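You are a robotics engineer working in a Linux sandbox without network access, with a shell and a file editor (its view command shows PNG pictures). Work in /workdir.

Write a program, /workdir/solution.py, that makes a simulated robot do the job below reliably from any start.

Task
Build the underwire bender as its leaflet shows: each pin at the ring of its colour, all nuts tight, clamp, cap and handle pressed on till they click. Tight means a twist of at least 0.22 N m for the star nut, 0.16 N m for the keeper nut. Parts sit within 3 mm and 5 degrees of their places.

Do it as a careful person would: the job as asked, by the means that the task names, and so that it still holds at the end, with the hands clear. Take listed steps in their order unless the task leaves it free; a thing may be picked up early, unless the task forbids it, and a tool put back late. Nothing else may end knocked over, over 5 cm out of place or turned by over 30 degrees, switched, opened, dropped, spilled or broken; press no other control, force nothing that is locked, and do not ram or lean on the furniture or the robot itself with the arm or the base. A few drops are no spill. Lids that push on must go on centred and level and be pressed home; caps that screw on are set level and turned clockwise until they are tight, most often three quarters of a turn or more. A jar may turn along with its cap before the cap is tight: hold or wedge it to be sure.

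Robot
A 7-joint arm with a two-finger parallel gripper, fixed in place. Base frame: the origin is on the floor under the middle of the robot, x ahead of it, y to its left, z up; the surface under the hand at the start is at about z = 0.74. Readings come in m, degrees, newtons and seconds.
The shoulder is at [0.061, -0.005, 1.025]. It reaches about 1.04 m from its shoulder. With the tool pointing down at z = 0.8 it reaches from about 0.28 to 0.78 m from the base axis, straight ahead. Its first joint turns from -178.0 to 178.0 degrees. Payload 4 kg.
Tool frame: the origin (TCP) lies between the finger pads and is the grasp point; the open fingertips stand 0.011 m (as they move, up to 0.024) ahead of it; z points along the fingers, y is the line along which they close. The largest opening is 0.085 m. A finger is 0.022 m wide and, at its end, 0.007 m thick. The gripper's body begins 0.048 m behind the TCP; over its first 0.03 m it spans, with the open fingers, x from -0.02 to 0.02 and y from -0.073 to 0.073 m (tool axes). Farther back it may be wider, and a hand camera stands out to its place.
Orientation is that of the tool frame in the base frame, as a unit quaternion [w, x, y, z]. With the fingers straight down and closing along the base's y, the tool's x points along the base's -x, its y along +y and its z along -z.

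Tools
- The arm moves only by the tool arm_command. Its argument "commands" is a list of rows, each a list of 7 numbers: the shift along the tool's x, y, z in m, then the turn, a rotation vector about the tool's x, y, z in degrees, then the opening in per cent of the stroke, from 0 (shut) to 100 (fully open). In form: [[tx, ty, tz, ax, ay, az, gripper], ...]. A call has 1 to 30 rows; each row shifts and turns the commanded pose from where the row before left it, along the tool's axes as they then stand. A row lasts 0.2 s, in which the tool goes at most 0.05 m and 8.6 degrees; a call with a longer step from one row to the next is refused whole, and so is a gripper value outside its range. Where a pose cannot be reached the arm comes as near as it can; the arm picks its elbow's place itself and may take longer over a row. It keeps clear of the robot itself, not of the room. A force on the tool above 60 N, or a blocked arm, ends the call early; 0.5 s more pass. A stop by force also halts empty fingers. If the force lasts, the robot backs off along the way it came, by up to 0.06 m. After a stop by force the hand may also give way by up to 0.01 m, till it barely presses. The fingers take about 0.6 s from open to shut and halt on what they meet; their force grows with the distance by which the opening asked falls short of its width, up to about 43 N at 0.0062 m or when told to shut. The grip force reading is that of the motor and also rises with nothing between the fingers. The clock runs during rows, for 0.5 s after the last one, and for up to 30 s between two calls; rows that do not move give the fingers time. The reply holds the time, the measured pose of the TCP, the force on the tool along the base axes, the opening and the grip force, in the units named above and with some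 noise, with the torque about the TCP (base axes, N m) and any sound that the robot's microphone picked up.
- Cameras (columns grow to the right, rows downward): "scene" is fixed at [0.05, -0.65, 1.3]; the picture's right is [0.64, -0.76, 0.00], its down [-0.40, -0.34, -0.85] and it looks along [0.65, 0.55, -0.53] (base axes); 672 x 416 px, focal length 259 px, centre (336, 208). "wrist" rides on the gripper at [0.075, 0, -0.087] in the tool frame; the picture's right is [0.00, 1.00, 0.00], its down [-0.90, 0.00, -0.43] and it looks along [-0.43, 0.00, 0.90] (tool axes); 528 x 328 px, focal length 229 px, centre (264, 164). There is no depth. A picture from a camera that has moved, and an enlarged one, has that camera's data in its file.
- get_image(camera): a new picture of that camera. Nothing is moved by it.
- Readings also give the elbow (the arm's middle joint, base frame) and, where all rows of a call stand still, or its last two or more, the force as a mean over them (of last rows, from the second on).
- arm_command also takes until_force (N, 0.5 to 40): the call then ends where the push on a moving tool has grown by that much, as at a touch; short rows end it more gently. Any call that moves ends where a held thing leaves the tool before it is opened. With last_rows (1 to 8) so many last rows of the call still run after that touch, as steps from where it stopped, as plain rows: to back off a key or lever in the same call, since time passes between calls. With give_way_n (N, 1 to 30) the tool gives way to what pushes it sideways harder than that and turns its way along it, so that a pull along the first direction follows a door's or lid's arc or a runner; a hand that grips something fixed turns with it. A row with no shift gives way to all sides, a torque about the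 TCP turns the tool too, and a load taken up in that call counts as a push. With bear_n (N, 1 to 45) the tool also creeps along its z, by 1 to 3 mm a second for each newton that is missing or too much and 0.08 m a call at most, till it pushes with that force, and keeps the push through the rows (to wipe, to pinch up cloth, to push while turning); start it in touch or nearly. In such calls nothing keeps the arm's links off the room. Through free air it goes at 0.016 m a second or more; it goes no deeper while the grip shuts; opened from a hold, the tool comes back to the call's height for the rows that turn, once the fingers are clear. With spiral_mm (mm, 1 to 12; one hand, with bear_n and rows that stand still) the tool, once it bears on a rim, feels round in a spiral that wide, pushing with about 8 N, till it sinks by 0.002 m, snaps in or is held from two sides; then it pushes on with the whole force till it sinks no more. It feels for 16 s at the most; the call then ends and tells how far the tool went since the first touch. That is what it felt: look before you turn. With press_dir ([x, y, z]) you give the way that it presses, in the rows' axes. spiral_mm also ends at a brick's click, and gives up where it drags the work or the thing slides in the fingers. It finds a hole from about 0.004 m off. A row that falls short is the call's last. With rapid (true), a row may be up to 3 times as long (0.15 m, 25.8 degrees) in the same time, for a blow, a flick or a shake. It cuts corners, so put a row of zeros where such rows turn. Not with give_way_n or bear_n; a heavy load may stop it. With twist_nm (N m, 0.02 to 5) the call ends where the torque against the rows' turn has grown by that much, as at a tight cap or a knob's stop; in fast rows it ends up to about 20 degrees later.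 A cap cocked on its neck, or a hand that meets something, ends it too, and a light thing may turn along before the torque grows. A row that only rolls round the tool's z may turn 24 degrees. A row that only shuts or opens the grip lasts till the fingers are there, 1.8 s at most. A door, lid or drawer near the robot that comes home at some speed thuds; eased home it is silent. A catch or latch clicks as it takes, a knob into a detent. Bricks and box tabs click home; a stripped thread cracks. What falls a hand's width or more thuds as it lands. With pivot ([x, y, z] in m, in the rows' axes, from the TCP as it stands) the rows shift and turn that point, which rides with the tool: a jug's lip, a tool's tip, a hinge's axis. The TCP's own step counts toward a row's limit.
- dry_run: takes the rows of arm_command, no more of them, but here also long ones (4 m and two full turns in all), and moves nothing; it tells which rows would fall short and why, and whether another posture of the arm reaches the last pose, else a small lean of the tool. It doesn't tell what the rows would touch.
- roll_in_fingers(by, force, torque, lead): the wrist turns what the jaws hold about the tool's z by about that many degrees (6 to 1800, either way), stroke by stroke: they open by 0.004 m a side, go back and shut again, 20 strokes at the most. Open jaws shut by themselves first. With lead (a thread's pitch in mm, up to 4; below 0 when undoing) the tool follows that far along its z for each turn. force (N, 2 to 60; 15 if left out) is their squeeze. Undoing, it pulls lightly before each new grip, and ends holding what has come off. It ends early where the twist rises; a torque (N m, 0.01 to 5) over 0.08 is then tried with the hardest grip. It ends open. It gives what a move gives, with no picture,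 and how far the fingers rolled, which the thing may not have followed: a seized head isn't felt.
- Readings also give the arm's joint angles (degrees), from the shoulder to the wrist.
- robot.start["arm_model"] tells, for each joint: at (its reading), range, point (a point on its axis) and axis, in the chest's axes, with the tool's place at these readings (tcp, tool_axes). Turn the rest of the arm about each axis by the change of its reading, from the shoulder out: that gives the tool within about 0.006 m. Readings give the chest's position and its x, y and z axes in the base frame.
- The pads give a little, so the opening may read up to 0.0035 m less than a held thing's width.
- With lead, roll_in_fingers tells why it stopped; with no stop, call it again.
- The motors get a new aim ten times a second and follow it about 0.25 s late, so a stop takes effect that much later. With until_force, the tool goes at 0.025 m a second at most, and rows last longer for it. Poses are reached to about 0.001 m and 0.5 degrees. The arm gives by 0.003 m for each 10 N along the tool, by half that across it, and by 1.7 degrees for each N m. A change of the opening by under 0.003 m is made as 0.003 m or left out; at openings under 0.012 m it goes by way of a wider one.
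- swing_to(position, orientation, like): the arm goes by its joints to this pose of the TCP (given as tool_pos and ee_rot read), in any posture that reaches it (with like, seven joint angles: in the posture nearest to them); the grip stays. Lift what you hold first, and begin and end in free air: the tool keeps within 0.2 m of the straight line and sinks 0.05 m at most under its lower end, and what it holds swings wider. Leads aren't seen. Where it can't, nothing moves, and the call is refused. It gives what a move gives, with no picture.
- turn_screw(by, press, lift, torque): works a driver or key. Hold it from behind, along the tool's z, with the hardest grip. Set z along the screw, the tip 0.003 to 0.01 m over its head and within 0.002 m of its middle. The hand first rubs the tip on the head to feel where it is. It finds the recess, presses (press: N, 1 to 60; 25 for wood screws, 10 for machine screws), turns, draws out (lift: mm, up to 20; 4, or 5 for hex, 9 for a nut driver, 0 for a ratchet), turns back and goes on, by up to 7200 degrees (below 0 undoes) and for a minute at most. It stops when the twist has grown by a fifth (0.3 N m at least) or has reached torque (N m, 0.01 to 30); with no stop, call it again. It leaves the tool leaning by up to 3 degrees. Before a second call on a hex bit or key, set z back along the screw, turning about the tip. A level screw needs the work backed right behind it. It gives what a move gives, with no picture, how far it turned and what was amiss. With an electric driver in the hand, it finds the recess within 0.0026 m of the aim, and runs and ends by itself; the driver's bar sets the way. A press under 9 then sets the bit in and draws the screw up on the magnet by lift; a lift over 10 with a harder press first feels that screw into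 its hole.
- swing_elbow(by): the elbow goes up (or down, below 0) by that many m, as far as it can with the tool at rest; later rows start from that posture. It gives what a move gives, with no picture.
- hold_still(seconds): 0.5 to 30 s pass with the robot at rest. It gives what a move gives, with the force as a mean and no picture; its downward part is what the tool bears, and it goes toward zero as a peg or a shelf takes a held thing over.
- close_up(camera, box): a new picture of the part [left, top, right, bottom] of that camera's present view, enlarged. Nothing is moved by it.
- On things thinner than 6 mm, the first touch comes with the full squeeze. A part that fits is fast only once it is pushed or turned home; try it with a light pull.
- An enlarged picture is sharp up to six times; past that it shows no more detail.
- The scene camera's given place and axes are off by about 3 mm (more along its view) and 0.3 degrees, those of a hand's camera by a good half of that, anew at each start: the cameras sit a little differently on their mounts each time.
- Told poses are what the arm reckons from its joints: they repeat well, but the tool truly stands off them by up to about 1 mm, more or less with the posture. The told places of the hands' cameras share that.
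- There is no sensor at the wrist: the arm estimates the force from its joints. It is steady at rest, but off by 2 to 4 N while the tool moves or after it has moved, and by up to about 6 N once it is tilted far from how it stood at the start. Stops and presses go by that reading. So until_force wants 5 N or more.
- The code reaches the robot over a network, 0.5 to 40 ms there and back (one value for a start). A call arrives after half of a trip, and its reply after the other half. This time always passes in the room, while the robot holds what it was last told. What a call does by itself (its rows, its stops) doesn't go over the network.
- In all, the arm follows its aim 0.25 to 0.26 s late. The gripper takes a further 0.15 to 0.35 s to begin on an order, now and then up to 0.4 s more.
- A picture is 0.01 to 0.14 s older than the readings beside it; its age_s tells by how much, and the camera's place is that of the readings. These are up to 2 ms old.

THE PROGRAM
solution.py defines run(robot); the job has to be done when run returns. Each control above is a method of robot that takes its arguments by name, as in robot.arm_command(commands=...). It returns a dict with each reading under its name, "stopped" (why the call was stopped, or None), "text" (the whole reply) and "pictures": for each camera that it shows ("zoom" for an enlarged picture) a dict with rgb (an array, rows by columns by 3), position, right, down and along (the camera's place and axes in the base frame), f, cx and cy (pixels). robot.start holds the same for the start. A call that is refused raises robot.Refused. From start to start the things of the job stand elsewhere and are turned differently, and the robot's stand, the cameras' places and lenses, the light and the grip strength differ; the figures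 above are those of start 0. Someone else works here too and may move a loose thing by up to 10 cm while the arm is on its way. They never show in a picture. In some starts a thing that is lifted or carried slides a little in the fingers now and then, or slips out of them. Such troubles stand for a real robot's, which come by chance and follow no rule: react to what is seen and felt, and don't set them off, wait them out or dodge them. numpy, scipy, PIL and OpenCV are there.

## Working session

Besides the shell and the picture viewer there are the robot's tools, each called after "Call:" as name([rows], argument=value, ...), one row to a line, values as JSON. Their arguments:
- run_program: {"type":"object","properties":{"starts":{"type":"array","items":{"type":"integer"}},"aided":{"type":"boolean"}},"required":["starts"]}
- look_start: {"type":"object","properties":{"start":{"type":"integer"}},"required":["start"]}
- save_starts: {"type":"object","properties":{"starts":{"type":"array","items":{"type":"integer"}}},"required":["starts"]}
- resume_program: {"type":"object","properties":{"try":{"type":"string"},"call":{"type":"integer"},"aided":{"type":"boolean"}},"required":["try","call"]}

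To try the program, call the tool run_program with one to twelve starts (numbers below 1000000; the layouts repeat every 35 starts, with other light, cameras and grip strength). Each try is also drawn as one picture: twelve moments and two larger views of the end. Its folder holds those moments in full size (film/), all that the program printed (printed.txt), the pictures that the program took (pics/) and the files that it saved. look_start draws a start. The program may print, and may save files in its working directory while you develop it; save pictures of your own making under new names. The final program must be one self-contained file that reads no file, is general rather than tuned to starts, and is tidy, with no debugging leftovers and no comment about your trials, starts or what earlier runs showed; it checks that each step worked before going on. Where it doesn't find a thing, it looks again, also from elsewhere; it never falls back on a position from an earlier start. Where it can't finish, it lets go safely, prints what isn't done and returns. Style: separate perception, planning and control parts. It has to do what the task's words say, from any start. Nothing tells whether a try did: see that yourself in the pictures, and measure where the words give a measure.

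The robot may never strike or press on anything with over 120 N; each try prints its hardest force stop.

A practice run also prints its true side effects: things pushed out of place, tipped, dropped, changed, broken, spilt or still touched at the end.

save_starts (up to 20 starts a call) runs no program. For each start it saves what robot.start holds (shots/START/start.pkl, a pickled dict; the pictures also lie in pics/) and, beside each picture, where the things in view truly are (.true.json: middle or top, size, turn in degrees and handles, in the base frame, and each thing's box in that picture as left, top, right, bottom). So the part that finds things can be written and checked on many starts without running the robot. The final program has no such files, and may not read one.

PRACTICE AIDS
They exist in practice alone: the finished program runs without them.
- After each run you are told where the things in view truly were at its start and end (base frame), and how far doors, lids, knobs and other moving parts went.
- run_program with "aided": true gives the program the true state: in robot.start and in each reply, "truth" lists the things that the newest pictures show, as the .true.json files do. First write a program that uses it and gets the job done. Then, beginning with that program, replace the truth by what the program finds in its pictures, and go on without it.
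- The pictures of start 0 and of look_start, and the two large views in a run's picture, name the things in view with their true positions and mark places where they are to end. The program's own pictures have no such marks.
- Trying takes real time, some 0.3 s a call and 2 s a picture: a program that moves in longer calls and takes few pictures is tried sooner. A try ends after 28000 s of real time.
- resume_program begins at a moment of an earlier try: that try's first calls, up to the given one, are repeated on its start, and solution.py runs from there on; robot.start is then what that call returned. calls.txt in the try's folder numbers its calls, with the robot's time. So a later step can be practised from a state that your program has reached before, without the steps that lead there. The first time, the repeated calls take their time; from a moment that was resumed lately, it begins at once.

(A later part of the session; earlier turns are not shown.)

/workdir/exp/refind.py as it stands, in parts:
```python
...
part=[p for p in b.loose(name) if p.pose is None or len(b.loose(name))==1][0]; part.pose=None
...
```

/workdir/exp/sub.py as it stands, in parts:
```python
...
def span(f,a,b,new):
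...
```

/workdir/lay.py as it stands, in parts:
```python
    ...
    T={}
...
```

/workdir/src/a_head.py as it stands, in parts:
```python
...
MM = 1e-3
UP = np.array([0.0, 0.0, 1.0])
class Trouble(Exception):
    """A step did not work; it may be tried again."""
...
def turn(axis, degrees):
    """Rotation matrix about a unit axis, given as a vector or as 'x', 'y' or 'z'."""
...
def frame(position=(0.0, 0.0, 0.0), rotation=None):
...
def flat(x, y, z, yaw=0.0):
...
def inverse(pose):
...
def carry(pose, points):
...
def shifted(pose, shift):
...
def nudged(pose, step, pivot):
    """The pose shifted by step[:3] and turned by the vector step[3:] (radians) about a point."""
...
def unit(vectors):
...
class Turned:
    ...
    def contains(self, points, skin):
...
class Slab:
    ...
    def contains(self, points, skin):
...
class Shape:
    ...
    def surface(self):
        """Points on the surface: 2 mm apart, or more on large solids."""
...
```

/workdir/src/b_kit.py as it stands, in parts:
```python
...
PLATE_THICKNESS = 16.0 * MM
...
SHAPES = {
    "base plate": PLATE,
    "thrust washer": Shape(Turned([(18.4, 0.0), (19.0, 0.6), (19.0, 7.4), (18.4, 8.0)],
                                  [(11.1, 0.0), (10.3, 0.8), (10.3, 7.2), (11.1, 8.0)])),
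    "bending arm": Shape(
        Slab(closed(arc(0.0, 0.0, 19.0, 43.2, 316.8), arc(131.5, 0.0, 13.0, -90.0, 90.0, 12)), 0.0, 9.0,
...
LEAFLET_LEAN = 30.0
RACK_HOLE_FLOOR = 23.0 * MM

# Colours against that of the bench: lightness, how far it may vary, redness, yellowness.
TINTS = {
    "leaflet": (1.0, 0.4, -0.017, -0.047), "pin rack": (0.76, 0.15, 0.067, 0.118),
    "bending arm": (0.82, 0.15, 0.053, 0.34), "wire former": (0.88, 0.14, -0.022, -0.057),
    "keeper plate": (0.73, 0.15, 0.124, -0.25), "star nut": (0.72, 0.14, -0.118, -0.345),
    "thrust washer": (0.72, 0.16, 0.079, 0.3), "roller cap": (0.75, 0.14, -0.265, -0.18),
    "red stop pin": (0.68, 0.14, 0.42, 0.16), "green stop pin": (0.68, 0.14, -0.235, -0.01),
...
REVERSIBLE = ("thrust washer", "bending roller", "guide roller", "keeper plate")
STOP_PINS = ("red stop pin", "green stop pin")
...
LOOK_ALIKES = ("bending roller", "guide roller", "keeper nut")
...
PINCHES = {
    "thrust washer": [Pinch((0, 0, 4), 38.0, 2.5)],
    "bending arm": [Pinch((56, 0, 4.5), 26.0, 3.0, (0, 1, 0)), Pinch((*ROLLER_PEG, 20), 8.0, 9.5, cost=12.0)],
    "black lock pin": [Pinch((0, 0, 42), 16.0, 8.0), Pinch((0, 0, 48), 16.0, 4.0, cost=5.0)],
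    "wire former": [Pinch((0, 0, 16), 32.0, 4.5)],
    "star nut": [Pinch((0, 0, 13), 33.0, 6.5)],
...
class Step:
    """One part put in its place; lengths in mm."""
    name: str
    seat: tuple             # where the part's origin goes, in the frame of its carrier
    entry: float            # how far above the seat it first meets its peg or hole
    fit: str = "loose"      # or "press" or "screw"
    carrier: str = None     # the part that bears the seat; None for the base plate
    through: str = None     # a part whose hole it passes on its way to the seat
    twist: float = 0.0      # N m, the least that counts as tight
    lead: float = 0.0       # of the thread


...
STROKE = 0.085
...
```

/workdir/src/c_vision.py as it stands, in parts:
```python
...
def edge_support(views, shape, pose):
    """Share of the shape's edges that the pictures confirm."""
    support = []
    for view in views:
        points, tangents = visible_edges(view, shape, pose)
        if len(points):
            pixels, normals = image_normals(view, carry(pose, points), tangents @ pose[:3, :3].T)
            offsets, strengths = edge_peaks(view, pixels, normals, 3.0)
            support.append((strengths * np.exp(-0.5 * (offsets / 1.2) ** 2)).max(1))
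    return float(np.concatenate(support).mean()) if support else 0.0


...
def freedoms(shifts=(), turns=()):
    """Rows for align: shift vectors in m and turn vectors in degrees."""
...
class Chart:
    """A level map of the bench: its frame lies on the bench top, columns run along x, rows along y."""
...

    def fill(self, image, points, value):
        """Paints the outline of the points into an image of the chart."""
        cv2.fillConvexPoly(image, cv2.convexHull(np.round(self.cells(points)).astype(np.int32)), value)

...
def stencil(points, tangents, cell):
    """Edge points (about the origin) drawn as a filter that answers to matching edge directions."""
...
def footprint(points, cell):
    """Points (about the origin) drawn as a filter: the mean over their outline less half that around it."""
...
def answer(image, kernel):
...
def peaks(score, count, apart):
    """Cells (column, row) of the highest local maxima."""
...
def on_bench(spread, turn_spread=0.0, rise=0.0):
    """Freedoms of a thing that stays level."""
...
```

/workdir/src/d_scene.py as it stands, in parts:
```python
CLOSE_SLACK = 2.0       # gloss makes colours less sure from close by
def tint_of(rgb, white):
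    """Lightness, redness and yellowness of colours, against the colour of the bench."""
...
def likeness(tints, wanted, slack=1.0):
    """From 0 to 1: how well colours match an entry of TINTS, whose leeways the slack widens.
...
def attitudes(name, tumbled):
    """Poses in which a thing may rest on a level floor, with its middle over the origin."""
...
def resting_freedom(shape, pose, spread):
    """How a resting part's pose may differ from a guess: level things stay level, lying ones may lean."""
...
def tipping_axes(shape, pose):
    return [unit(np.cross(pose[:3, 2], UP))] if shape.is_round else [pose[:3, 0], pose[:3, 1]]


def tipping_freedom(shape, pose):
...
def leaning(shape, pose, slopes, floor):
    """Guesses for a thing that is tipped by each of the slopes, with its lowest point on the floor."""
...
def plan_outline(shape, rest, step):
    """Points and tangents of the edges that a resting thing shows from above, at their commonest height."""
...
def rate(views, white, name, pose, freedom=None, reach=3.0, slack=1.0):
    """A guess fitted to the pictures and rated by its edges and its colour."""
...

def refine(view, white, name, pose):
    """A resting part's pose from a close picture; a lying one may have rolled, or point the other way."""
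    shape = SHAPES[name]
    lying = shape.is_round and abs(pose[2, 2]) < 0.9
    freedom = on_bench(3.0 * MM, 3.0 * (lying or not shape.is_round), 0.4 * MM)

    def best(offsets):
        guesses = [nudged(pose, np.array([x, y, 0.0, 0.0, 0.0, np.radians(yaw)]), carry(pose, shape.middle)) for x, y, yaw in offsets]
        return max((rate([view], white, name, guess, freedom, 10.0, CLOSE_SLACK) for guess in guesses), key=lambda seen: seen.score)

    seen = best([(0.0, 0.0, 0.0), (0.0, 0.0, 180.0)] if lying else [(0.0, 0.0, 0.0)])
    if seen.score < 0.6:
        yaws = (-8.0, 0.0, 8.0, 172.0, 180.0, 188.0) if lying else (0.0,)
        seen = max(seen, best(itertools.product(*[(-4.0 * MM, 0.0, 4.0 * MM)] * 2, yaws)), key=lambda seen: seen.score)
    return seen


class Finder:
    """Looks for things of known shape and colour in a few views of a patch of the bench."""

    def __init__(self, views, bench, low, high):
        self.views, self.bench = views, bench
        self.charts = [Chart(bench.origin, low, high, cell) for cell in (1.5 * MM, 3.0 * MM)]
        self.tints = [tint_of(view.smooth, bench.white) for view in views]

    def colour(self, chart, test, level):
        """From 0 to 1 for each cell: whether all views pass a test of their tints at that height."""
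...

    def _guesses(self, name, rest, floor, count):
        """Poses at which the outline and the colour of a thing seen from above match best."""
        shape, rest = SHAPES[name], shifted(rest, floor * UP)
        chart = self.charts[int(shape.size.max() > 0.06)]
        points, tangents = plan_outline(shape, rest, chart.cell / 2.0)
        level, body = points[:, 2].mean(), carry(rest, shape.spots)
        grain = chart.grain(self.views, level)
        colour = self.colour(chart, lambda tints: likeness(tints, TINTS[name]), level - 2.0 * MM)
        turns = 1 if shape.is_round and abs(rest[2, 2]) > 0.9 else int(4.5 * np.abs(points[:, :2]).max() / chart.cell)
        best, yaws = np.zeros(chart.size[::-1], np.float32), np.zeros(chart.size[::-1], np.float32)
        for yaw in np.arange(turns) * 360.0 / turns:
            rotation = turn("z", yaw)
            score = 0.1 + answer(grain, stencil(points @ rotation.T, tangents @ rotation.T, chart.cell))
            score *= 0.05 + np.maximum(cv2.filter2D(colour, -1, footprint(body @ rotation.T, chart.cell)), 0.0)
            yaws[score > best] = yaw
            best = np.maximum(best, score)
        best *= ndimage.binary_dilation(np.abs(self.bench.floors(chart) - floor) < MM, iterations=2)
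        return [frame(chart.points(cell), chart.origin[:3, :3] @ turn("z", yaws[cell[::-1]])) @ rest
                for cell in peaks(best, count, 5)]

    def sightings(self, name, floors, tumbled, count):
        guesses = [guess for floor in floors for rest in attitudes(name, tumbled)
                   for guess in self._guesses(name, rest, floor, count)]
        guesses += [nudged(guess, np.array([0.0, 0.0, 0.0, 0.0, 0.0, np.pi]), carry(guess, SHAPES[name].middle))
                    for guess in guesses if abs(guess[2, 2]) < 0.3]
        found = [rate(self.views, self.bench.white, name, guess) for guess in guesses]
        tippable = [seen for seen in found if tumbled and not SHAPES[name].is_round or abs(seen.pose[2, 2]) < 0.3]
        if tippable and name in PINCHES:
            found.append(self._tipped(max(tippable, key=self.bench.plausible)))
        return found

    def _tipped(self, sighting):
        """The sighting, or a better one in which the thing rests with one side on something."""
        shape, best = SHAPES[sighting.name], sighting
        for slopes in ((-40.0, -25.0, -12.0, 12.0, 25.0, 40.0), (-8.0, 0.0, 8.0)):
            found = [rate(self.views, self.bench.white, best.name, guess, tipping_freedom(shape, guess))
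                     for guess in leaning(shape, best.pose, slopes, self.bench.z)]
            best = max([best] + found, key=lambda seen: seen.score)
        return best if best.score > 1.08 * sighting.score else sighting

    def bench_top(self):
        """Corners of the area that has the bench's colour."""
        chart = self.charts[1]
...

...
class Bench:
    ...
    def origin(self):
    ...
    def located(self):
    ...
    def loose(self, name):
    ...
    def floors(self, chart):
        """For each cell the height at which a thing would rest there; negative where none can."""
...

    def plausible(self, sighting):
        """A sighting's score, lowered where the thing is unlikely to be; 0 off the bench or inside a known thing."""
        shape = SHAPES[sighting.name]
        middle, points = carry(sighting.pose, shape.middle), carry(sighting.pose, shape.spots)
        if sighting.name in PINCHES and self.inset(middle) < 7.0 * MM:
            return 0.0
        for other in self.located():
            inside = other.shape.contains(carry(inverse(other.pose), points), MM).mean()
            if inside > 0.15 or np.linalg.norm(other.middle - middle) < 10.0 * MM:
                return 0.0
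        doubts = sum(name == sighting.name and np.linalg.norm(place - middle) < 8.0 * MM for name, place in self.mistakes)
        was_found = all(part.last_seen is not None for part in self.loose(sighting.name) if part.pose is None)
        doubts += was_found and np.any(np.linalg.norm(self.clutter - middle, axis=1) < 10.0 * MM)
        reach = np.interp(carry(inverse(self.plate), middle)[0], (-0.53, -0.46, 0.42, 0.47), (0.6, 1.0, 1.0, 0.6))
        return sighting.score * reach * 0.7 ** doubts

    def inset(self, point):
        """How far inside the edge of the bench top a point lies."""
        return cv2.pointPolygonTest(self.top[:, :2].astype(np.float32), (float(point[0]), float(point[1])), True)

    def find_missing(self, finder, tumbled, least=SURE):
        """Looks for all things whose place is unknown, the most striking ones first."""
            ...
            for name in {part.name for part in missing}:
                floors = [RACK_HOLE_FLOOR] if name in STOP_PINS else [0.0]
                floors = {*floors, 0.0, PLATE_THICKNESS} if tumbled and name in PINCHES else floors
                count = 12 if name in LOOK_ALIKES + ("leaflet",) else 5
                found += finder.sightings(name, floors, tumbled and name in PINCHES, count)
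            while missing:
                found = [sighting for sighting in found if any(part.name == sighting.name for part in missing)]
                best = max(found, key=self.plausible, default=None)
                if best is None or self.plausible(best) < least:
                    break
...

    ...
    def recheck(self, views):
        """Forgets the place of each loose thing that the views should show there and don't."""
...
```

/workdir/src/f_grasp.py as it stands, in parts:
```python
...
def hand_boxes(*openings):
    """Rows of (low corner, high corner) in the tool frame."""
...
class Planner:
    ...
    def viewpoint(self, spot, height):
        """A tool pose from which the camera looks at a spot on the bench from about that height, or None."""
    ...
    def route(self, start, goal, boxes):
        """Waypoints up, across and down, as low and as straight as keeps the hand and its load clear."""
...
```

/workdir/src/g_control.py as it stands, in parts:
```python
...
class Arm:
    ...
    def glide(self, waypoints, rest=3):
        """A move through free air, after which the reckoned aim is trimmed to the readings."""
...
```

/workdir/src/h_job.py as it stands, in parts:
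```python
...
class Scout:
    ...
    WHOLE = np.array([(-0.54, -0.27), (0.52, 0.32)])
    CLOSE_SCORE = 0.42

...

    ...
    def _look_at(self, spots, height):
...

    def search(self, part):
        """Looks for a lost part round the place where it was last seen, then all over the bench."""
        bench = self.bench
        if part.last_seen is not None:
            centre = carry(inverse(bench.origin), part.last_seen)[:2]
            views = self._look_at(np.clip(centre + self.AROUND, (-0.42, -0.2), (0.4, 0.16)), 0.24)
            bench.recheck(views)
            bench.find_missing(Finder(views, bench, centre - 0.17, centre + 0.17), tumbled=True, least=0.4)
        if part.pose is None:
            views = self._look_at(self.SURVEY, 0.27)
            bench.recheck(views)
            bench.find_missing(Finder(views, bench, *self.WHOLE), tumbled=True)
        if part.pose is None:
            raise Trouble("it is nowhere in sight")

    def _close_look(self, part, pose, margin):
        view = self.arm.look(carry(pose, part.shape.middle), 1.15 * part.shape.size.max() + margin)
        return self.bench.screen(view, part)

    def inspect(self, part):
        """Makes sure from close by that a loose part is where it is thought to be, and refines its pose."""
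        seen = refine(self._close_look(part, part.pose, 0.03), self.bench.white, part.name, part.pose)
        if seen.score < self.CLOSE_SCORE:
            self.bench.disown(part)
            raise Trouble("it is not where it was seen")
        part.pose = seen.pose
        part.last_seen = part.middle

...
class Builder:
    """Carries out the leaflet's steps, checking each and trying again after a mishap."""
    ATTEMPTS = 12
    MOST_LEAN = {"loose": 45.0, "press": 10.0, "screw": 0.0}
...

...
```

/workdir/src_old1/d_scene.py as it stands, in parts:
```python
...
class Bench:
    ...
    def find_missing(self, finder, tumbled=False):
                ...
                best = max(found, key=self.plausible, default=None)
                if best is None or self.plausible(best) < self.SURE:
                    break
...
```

```bash
cd /workdir && sed -n '110,114p' runs/025_start38/calls.txt | cut -c1-400; ./lg 025_start38 200 | awk '/STEP 2 /,/STEP 3 /'; ./lg 025_start51 200 | awk '/STEP 2 /,/STEP 3 /' | cut -c1-200;  ./lg 025_start42 200 | awk '/STEP 2 /,/STEP 3 /'; grep -h "spiral\|pushed" runs/025*/log.txt | cut -c1-200 | awk '{printf "%s; ", $0}' | sed 's/  */ /g'
```

```text
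110 195.1 s close_up
111 198.8 s arm_command
112 200.4 s hold_still
113 202.0 s arm_command
114 202.0 s close_up
 153.3 c87 STEP 2 black lock pin
 153.3 c87  choose black lock pin [  98.6 -156.9   10.9] direct cost 0.2 [ 0. -0. -0.] [40.  0.  0.] pinch 16.0
 156.0 c89   inspect 31 0.71/1 [-0.5  -0.07 -0.28] 0.0 deg at [  98.6 -156.9   10.9] true [([99.4, -156.6, 10.8], 0, 119.0)]
 159.1 c91    down left 0.5  F [ 0.3 -0.3  1.5]
 160.2 c92   grasped w 16.1 j [ -4.  38.  -4. 104.   4.  38.  -2.]
 163.6 c95   hold 32 0.81 [-1.09 -0.09  1.89] [ 0.8   0.29 -0.  ] w 16.1
 163.6 c96   seat 33 [-0.19 -0.07 -0.11] entry [ 0.09 -0.4   0.  ]
 169.5 c101    down left -0.7  F [ 0.5 -0.7  2.2]
 174.2 c105    down left 8.7 touch F [ 0.4 -1.4  1.1]
 191.9 c106     ! arm_command spiral  {'the tool went since the first touch': [-0.0029, -0.0021, -0.002]} j [ -7.  54. -13.  69.  12.  57.  33.] w 15.7 z 800.9 F [1.8 5.7 8.6]
 192.6 c107    down left -2.5  F [3.7 5.6 4.3]
 192.6 c107   lowered True [-2.79 -2.51 -3.47] j [ -8.  54. -13.  69.  12.  58.  34.]
 195.1 c110   on peg 34 True 0.53 0.49 0.42 0.30 0.26 0.20 0.17 0.14 0.15 0.15 0.12 [ 0.05 -0.29 -0.22] yaw -0.0 true [([97.6, 0.4, 16.8], 0, 165.0)]
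 195.1 c110 STEP 3 wire former
 125.0 c70 STEP 2 black lock pin
 126.5 c71  choose black lock pin [-437.4 -137.8   10.5] direct cost 0.2 [50. -0. -0.] [-50.  -0.   0.] pinch 16.0
 130.5 c73   inspect 25 0.05/10 [-0.44  6.27 -0.02] 0.0 deg at [-437.4 -137.8   10.5] true [([187.0, -29.3, 15.2], 3, 174.0)]
 130.5 c73 >>> black lock pin: it is not where it was seen; trying again
 130.5 c73   search black lock pin [-437.4 -137.8   10.5]
 178.8 c110   inventory leaflet [  0.5 229.5 116.5] lean 60; pin rack [187.4  40.    1. ] lean 0; black lock pin [188.7 -30.8  10.7] lean 0; wire former [-314.7  187.8   -4.9] lean 0; star nut [-279.7
 178.8 c110  choose black lock pin [188.7 -30.8  10.7] direct cost 0.2 [-20.  -0.  -0.] [-50.  -0.   0.] pinch 16.0
 190.2 c112   inspect 42 0.59/10 [-2.64  2.64  0.2 ] 0.0 deg at [188.7 -30.8  10.7] true [([187.0, -29.3, 15.2], 3, 174.0)]
 193.4 c114    down left -0.5  F [-0.3  0.3  0.1]
 194.5 c115   grasped w 15.6 j [-14.  42.   6.  95.  -6.  43.   2.]
 197.8 c118   hold 43 0.78 [ 1.43 -0.32 -1.65] [-0.16  3.21 -0.  ] w 15.6
 197.8 c119   seat 44 [ 0.01  0.11 -0.35] entry [-0.29  0.25  0.  ]
 203.6 c124    down left -0.8  F [ 0.4 -0.6  0. ]
 208.3 c128    down left 9.2 touch F [ 1.7  0.6 -1.1]
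 220.2 c129     ! arm_command spiral stopped in row 5: it sank and bears again, or is held from two sides; the commanded pose is now the measured one {'the tool went since the first touch': [-0.0023, 
 220.9 c130    down left -0.7  F [ 0.6  0.7 -1.9]
 220.9 c130   lowered True [-2.59  1.02 -1.68] j [ -1.  44.  12.  92. -14.  46. -32.]
 222.9 c133   on peg 45 True 0.47 0.43 0.32 0.29 0.26 0.21 0.16 0.14 0.14 0.11 0.08 [ 0.09  0.1  -1.01] yaw -0.0 true [([97.0, 0.7, 16.2], 0, 143.0)]
 222.9 c133 STEP 3 wire former
 151.2 c86 STEP 2 black lock pin
 151.2 c86  choose black lock pin [264. -72.  -8.] direct cost 41.3 [100.  50.  -0.] [ 90. -40.  -0.] pinch 16.0
 158.6 c88   inspect 27 0.52/56 [-3.42 -1.54 -0.19] 2.3 deg at [264. -72.  -8.] true [([266.2, -77.1, -8.2], 90, -170.0)]
 162.6 c90    down left 0.2  F [ 1.1 -0.2  1.3]
 163.8 c91   grasped w 15.6 j [-66.  91. -78.  74.  38.  82.  98.]
 168.9 c94   hold 28 0.80 [ 0.1  -0.88  0.02] [ 0.73 -0.03 -0.  ] w 15.6
 168.9 c95   seat 29 [0.55 0.05 0.23] entry [-1.11 -0.2   0.  ]
 173.8 c99    down left -0.8  F [ 0.3 -0.6  1.9]
 178.5 c103    down left 0.7  F [ 0.2 -0.7  4. ]
 178.5 c103   lowered True [-0.54 -0.11 -0.34] j [ 12.  66. -43.  72.  65.  95.  25.]
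 180.8 c106   on peg 30 True 0.57 0.56 0.34 0.30 0.25 0.22 0.17 0.16 0.13 0.13 0.09 [0.29 0.15 0.37] yaw -0.0 true [([97.2, 0.1, 15.8], 0, -167.0)]
 180.8 c106 STEP 3 wire former
 499.1 c225 pushed None 18 N; 575.6 c281 pushed None 22 N; 610.6 c310 pushed None 28 N; 661.3 c342 ! arm_command spiral stopped in row 5: it sank and bears again, or is held from two sides; the commanded pose is now the measured one {'the tool went since the first touch': [-0.001, -; 490.3 c213 pushed None 23 N; 562.4 c267 pushed None 18 N; 592.0 c285 ! arm_command spiral stopped in row 5: it sank and bears again, or is held from two sides; the commanded pose is now the measured one {'the tool went since the first touch': [-0.0005, ; 605.6 c298 pushed None 15 N; 1147.8 c470 ! arm_command spiral stopped in row 5: it sank and bears again, or is held from two sides; the commanded pose is now the measured one {'the tool went since the first touch': [-0.0001, ; 191.9 c106 ! arm_command spiral {'the tool went since the first touch': [-0.0029, -0.0021, -0.002]} j [ -7. 54. -13. 69. 12. 57. 33.] w 15.7 z 800.9 F [1.8 5.7 8.6]; 475.8 c212 pushed None 28 N; 540.2 c261 pushed None 15 N; 575.2 c290 pushed None 22 N; 1437.6 c662 ! arm_command spiral stopped in row 5: it sank and bears again, or is held from two sides; the commanded pose is now the measured one {'the tool went since the first touch': [-0.0009, ; 484.9 c201 pushed None 19 N; 535.5 c241 pushed None 16 N; 572.0 c271 pushed None 23 N; 143.5 c70 ! arm_command spiral {'the tool went since the first touch': [0.0018, -0.0007, -0.001]} j [-64. 47. -12. 86. 12. 47. 95.] w 26.0 z 791.8 F [ 0.3 -2.8 8. ]; 490.5 c211 pushed None 28 N; 520.7 c237 pushed None 16 N; 554.6 c265 pushed None 21 N; 220.2 c129 ! arm_command spiral stopped in row 5: it sank and bears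 again, or is held from two sides; the commanded pose is now the measured one {'the tool went since the first touch': [-0.0023, ; 542.6 c248 pushed None 23 N; 620.8 c305 pushed None 20 N; 656.9 c336 pushed None 26 N; 488.1 c212 pushed None 24 N; 563.4 c266 pushed None 15 N; 600.9 c298 pushed None 23 N; 
```

```bash
cd /workdir && python3 - <<'EOF'
from exp.sub import *
# few visible edges count for less
sub('c','''    return float(np.concatenate(support).mean()) if support else 0.0''','''    return float(sum(map(np.sum, support)) / (sum(map(len, support)) + 8.0))''')
sub('c','''    def fill(self, image, points, value):''','''    def around(self, mask, margin):
        """The part of the chart that holds a mask, with a margin in m."""
        corners = np.argwhere(mask)[:, ::-1] * self.cell + self.low
        return Chart(self.origin, corners.min(0) - margin, corners.max(0) + margin, self.cell)

    def fill(self, image, points, value):''')
span('d','def refine(','class Finder:','''def refine(view, white, name, pose):
    """A resting part's pose from a close picture; it may have rolled a little, point the other way or have tipped over."""
    shape = SHAPES[name]
    lying = shape.is_round and abs(pose[2, 2]) < 0.9
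    ends = (0.0, 180.0) if lying and name not in REVERSIBLE else (0.0,)

    def best(poses, shifts, yaws):
        guesses = [nudged(pose, np.array([x, y, 0.0, 0.0, 0.0, np.radians(yaw)]), carry(pose, shape.middle))
                   for pose in poses for x in shifts for y in shifts for yaw in yaws]
        return max((rate([view], white, name, guess, on_bench(3.0 * MM, 3.0, 0.4 * MM), 10.0, CLOSE_SLACK) for guess in guesses),
                   key=lambda seen: seen.score)

    seen, shifts = best([pose], [0.0], ends), (-4.0 * MM, 0.0, 4.0 * MM)
    if seen.score < 0.6:
        yaws = [end + swerve for end in ends for swerve in ((-8.0, 0.0, 8.0) if lying else (0.0,))]
        seen = max(seen, best([pose], shifts, yaws), key=lambda seen: seen.score)
    if seen.score < 0.6 and shape.is_round and shape.size[2] < shape.size[0]:
        foot = np.append(carry(seen.pose, shape.middle)[:2], carry(pose, shape.surface)[:, 2].min())
        other = best([flat(*foot, yaw) @ rest for rest in attitudes(name, True)
                      for yaw in (range(0, 360, 20) if abs(rest[2, 2]) < 0.9 else [0])], shifts, [0.0])
        seen = other if other.score > 1.15 * seen.score else seen
    return seen


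''')
span('d','    def _guesses(self','    def bench_top(','''    def _guesses(self, name, rest, floor, count):
        """Poses at which the outline and the colour of a thing seen from above match best."""
        shape, rest = SHAPES[name], shifted(rest, floor * UP)
        chart = self.charts[int(shape.size.max() > 0.06)]
        ground = PLATE_THICKNESS if floor in LEDGES else floor
        room = np.abs(self.bench.floors(chart) - ground) < MM
        if not room.any():
            return []
        chart = chart.around(room, 0.03) if floor else chart
        points, tangents = plan_outline(shape, rest, chart.cell / 2.0)
        level, body = points[:, 2].mean(), carry(rest, shape.spots)
        grain = chart.grain(self.views, level)
        colour = self.colour(chart, lambda tints: likeness(tints, TINTS[name]), level - 2.0 * MM)
        turns = 1 if shape.is_round and abs(rest[2, 2]) > 0.9 else int(4.5 * np.abs(points[:, :2]).max() / chart.cell)
        best, yaws = np.zeros(chart.size[::-1], np.float32), np.zeros(chart.size[::-1], np.float32)
        for yaw in np.arange(turns) * 360.0 / turns:
            rotation = turn("z", yaw)
            score = 0.1 + answer(grain, stencil(points @ rotation.T, tangents @ rotation.T, chart.cell))
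            score *= 0.05 + np.maximum(cv2.filter2D(colour, -1, footprint(body @ rotation.T, chart.cell)), 0.0)
            yaws[score > best] = yaw
            best = np.maximum(best, score)
        best *= ndimage.binary_dilation(np.abs(self.bench.floors(chart) - ground) < MM, iterations=2)
        return [frame(chart.points(cell), chart.origin[:3, :3] @ turn("z", yaws[cell[::-1]])) @ rest
                for cell in peaks(best, count, 5)]

    def sightings(self, name, floor, tumbled):
        """Where a thing may be resting at that height over the bench."""
        if (name, floor) not in self.known:
            shape = SHAPES[name]
            count = 3 if floor in LEDGES[1:] else 12 if name in LOOK_ALIKES + ("leaflet",) else 5
            guesses = [guess for rest in attitudes(name, tumbled) for guess in self._guesses(name, rest, floor, count)]
            guesses += [nudged(guess, np.array([0.0, 0.0, 0.0, 0.0, 0.0, np.pi]), carry(guess, shape.middle))
                        for guess in guesses if abs(guess[2, 2]) < 0.3 and name not in REVERSIBLE]
            rise = freedoms([3.0 * MM * UP] * (floor in LEDGES[1:]))
            found = [rate(self.views, self.bench.white, name, guess, resting_freedom(shape, guess, 3.0 * MM) + rise)
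                     for guess in guesses]
            tippable = [seen for seen in found if abs(seen.pose[2, 2]) < 0.3 or tumbled and shape.size[0] > 2.0 * shape.size[2]]
            if tippable and name in PINCHES:
                found.append(self._tipped(max(tippable, key=lambda seen: seen.score + self.bench.plausible(seen)), floor))
            self.known[name, floor] = found
        return self.known[name, floor]

    def rule_out(self, name, place):
        for found in self.known.values():
            found[:] = [seen for seen in found if seen.name != name or np.linalg.norm(seen.middle - place) > 8.0 * MM]

    def _tipped(self, sighting, floor):
        """The sighting, or a better one in which the thing rests with one side on something."""
        shape, best = SHAPES[sighting.name], sighting
        for slopes in ((-40.0, -25.0, -12.0, 12.0, 25.0, 40.0), (-8.0, 0.0, 8.0)):
            found = [rate(self.views, self.bench.white, best.name, guess, tipping_freedom(shape, guess))
                     for guess in leaning(shape, best.pose, slopes, self.bench.z + floor)]
            best = max([best] + found, key=lambda seen: seen.score)
        return best if best.score > 1.08 * sighting.score else sighting

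''')
sub('d','''        self.tints = [tint_of(view.smooth, bench.white) for view in views]
''','''        self.tints = [tint_of(view.smooth, bench.white) for view in views]
        self.known = {}
''')
sub('d','''    name: str
    pose: np.ndarray

''','''    name: str
    pose: np.ndarray

    @property
    def middle(self):
        return carry(self.pose, SHAPES[self.name].middle)

''')
sub('d','''    return [unit(np.cross(pose[:3, 2], UP))] if shape.is_round else [pose[:3, 0], pose[:3, 1]]''','''    return [unit(np.cross(pose[:3, 2], UP))] if shape.is_round and abs(pose[2, 2]) < 0.5 else [pose[:3, 0], pose[:3, 1]]''')
sub('b','RACK_HOLE_FLOOR = 23.0 * MM\n','RACK_HOLE_FLOOR = 23.0 * MM\nLEDGES = (PLATE_THICKNESS, 33.0 * MM, 45.0 * MM, 56.0 * MM)     # heights on the bender at which a fallen part may rest\n')
span('d','    def plausible(self','    def inset(','''    def plausible(self, sighting):
        """A sighting's score, lowered where the thing is unlikely to be; 0 off the bench, in the air or inside a known thing."""
        shape, middle = SHAPES[sighting.name], sighting.middle
        points, under = carry(sighting.pose, shape.spots), carry(sighting.pose, shape.surface[::3]) - 5.0 * MM * UP
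        if sighting.name in PINCHES and self.inset(middle) < 0.0:
            return 0.0
        borne = sighting.name not in PINCHES or under[:, 2].min() < self.z + 2.0 * MM
        for other in self.located():
            back = inverse(other.pose)
            if other.shape.contains(carry(back, points), MM).mean() > 0.15 or np.linalg.norm(other.middle - middle) < 10.0 * MM:
                return 0.0
            borne = borne or other.shape.contains(carry(back, under), 0.0).any()
        doubts = sum(name == sighting.name and np.linalg.norm(place - middle) < 8.0 * MM for name, place in self.mistakes)
        was_found = all(part.last_seen is not None for part in self.loose(sighting.name) if part.pose is None)
        doubts += was_found and np.any(np.linalg.norm(self.clutter - middle, axis=1) < 10.0 * MM)
        reach = np.interp(carry(inverse(self.plate), middle)[0], (-0.53, -0.46, 0.42, 0.47), (0.6, 1.0, 1.0, 0.6))
        return sighting.score * borne * reach * 0.7 ** doubts

''')
sub('d','    def find_missing(self, finder, tumbled, least=SURE):','    def find_missing(self, finder, tumbled):')
span('d','''                floors = [RACK_HOLE_FLOOR] if name''','''            while missing:''','''                floors = [RACK_HOLE_FLOOR] if name in STOP_PINS else [0.0]
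                for floor in {*floors, 0.0, *LEDGES} if tumbled and name in PINCHES else floors:
                    found += finder.sightings(name, floor, tumbled and name in PINCHES)
''')
sub('d','self.plausible(best) < least:','self.plausible(best) < self.SURE:')
sub('h','    CLOSE_SCORE = 0.42','    CLOSE_SCORE = 0.36')
span('h','    def search(self, part):','    def _close_look(','''    def search(self, part):
        """Looks for a lost part round the place where it was last seen, then all over the bench."""
        bench, areas = self.bench, [(self.SURVEY, 0.27, *self.WHOLE)]
        if part.last_seen is not None:
            centre = carry(inverse(bench.origin), part.last_seen)[:2]
            areas.insert(0, (np.clip(centre + self.AROUND, (-0.42, -0.2), (0.4, 0.16)), 0.22, centre - 0.17, centre + 0.17))
        for spots, height, low, high in areas:
            views = self._look_at(spots, height)
            bench.recheck(views)
            finder = Finder(views, bench, low, high)
            for _ in range(3):
                bench.find_missing(finder, tumbled=True)
                if part.pose is None:
                    break
                finder.rule_out(part.name, part.middle)
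                with contextlib.suppress(Trouble):
                    return self._confirm(part)
        raise Trouble("it is nowhere in sight")

    def _confirm(self, part):
        """Goes to inspect a part from the nearest place that the camera can get to."""
        tool = next((tool for height in (0.16, 0.2, 0.25) if (tool := self.planner.viewpoint(part.middle, height)) is not None), None)
        if tool is not None:
            self.arm.glide(self.planner.route(self.arm.aim, tool, hand_boxes(STROKE)))
            self.inspect(part)

''')
sub('h','ATTEMPTS = 12','ATTEMPTS = 16')
EOF
cat exp/refind.py exp/inv.py
```

```text
from dev import *
run,state,name,a,z=sys.argv[1],sys.argv[2],sys.argv[3].replace('_',' '),int(sys.argv[4]),int(sys.argv[5])
b,st=restore(run,state)
views=[load(f,st['mount']) for f in sorted(glob.glob(f'runs/{run}/v*.pkl')) if a<=int(f.split('/')[-1][1:4])<=z]
part=[p for p in b.loose(name) if p.pose is None or len(b.loose(name))==1][0]; part.pose=None
t0=time.time(); b.recheck(views)
print('lost',[p.name for p in b.parts if p.pose is None])
c=carry(inverse(b.origin),part.last_seen)[:2] if len(views)<7 else None
F=Finder(views,b,c-0.17,c+0.17) if c is not None else Finder(views,b,*Scout.WHOLE)
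for v in views: b.screen(v)
S=F.sightings(name,{0.0,PLATE_THICKNESS},True,5)
for s in sorted(S,key=b.plausible,reverse=True)[:6]: print('%.2f %.2f'%(s.score,b.plausible(s)),pf(b,carry(s.pose,SHAPES[name].middle)),'lean %.0f'%lean_of(s.pose))
print('%.0f s'%(time.time()-t0))
from dev import *
from lay import truth
runs=[r.split('/')[1] for r in sorted(glob.glob('runs/*/state_step00.pkl'))]
if len(sys.argv)>2: runs=[r for r in runs if any(a in r for a in sys.argv[2:])]
k=int(sys.argv[1])
for run in (runs[k::2] if k<2 else runs):
    b0,st=restore(run,'step00'); views=loads(run,'survey',st['mount'])[:11]; t0=time.time()
    b=Bench(b0.plate); b.white=b0.white; F=Finder(views,b,*Scout.WHOLE); b.top=F.bench_top()
    sc={}; old=b.plausible
    def pl(s):
        r=old(s); sc[s.pose.tobytes()]=r; return r
    b.plausible=pl; b.find_missing(F,False)
    T={}
    for v in views:
        t=v.truth; t=(t['things'] if isinstance(t,dict) else t) or []
        for x in t: T[(x['name'],*np.round(x['centre'],2))]=x
    out=[]; low=[]
    for p in b.parts[1:]:
        if p.pose is None: out.append(p.name+' MISSING'); continue
        low.append((round(sc[p.pose.tobytes()],2),p.name))
        t=[x for x in T.values() if x['name']==p.name]
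        if not t or p.name not in PINCHES: continue
        x=min(t,key=lambda x:np.linalg.norm(x['centre']-p.middle)); e=np.linalg.norm(x['centre']-p.middle)*1e3
        if e>2.5 or abs(x['tilt']-lean_of(p.pose))>3.5: out.append('%s %.1f mm lean %.0f/%.0f'%(p.name,e,lean_of(p.pose),x['tilt']))
    print(run,'%.0fs'%(time.time()-t0),out,[(float(a),n) for a,n in sorted(low)[:3]],flush=True)
```

```bash
cd /workdir && ls && wc -l src/*.py && cat build.py && ls exp runs
```

```text
build.py
dev.py
exp
lay.py
lg
mont.py
pics
runs
shots
solution.py
src
src_bak_026
src_old1
start0
v
   248 src/a_head.py
   203 src/b_kit.py
   301 src/c_vision.py
   393 src/d_scene.py
    67 src/e_plan.py
   315 src/f_grasp.py
   182 src/g_control.py
   422 src/h_job.py
  2131 total
import glob,sys
text=''.join(open(f).read() for f in sorted(glob.glob('/workdir/src/[a-z]_*.py')))
for extra in sys.argv[1:]: text+='\n\n'+open(extra).read()
open('/workdir/solution.py','w').write(text)
compile(text,'solution.py','exec'); print(len(text.splitlines()),'lines')
exp:
base0.py
blob.py
blobbed.py
close1.py
close2.py
col.py
data.py
direct.py
edge.py
find.py
findsum.py
flip.py
he.py
hold2.py
inv.py
layouts.py
leaf.py
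lean.py
lean2.py
log.py
m1.py
m10.py
m2.py
m3.py
m4.py
m5.py
m6.py
m7.py
m8.py
m9.py
mem.py
nutfit.py
ov.py
ov2.py
ov3.py
p1.py
p2.py
p3.py
p4.py
pad.py
patch.py
phys.py
plan.py
plan2.py
plate0.pkl
plate1.pkl
refind.py
show.py
show2.py
state0.py
stats.py
sub.py
survey1.py
survey2.py
t1.py
t2.py
t3.py
t4.py
t5.py
t6.py
t7.py
t8.py
tumble.py
twist.py
under.py

runs:
002_start1
003_start0
005_start0
006_start0
007_start0
008_start0
009_start0
010_start0
010_start12
010_start7
011_start0
012_start0
013_start0
014_start0
015_start0
016_start0
017_start0
018_start1
018_start10
018_start11
018_start13
018_start14
018_start2
018_start3
018_start4
018_start5
018_start6
018_start8
018_start9
019_start0
019_start12
019_start4
019_start7
020_start0
020_start19
020_start25
020_start7
021_start0
022_start0
023_start0
024_start0
025_start36
025_start37
025_start38
025_start39
025_start42
025_start47
025_start51
025_start54
026_start0
026_start2
027_start0
027_start2
```

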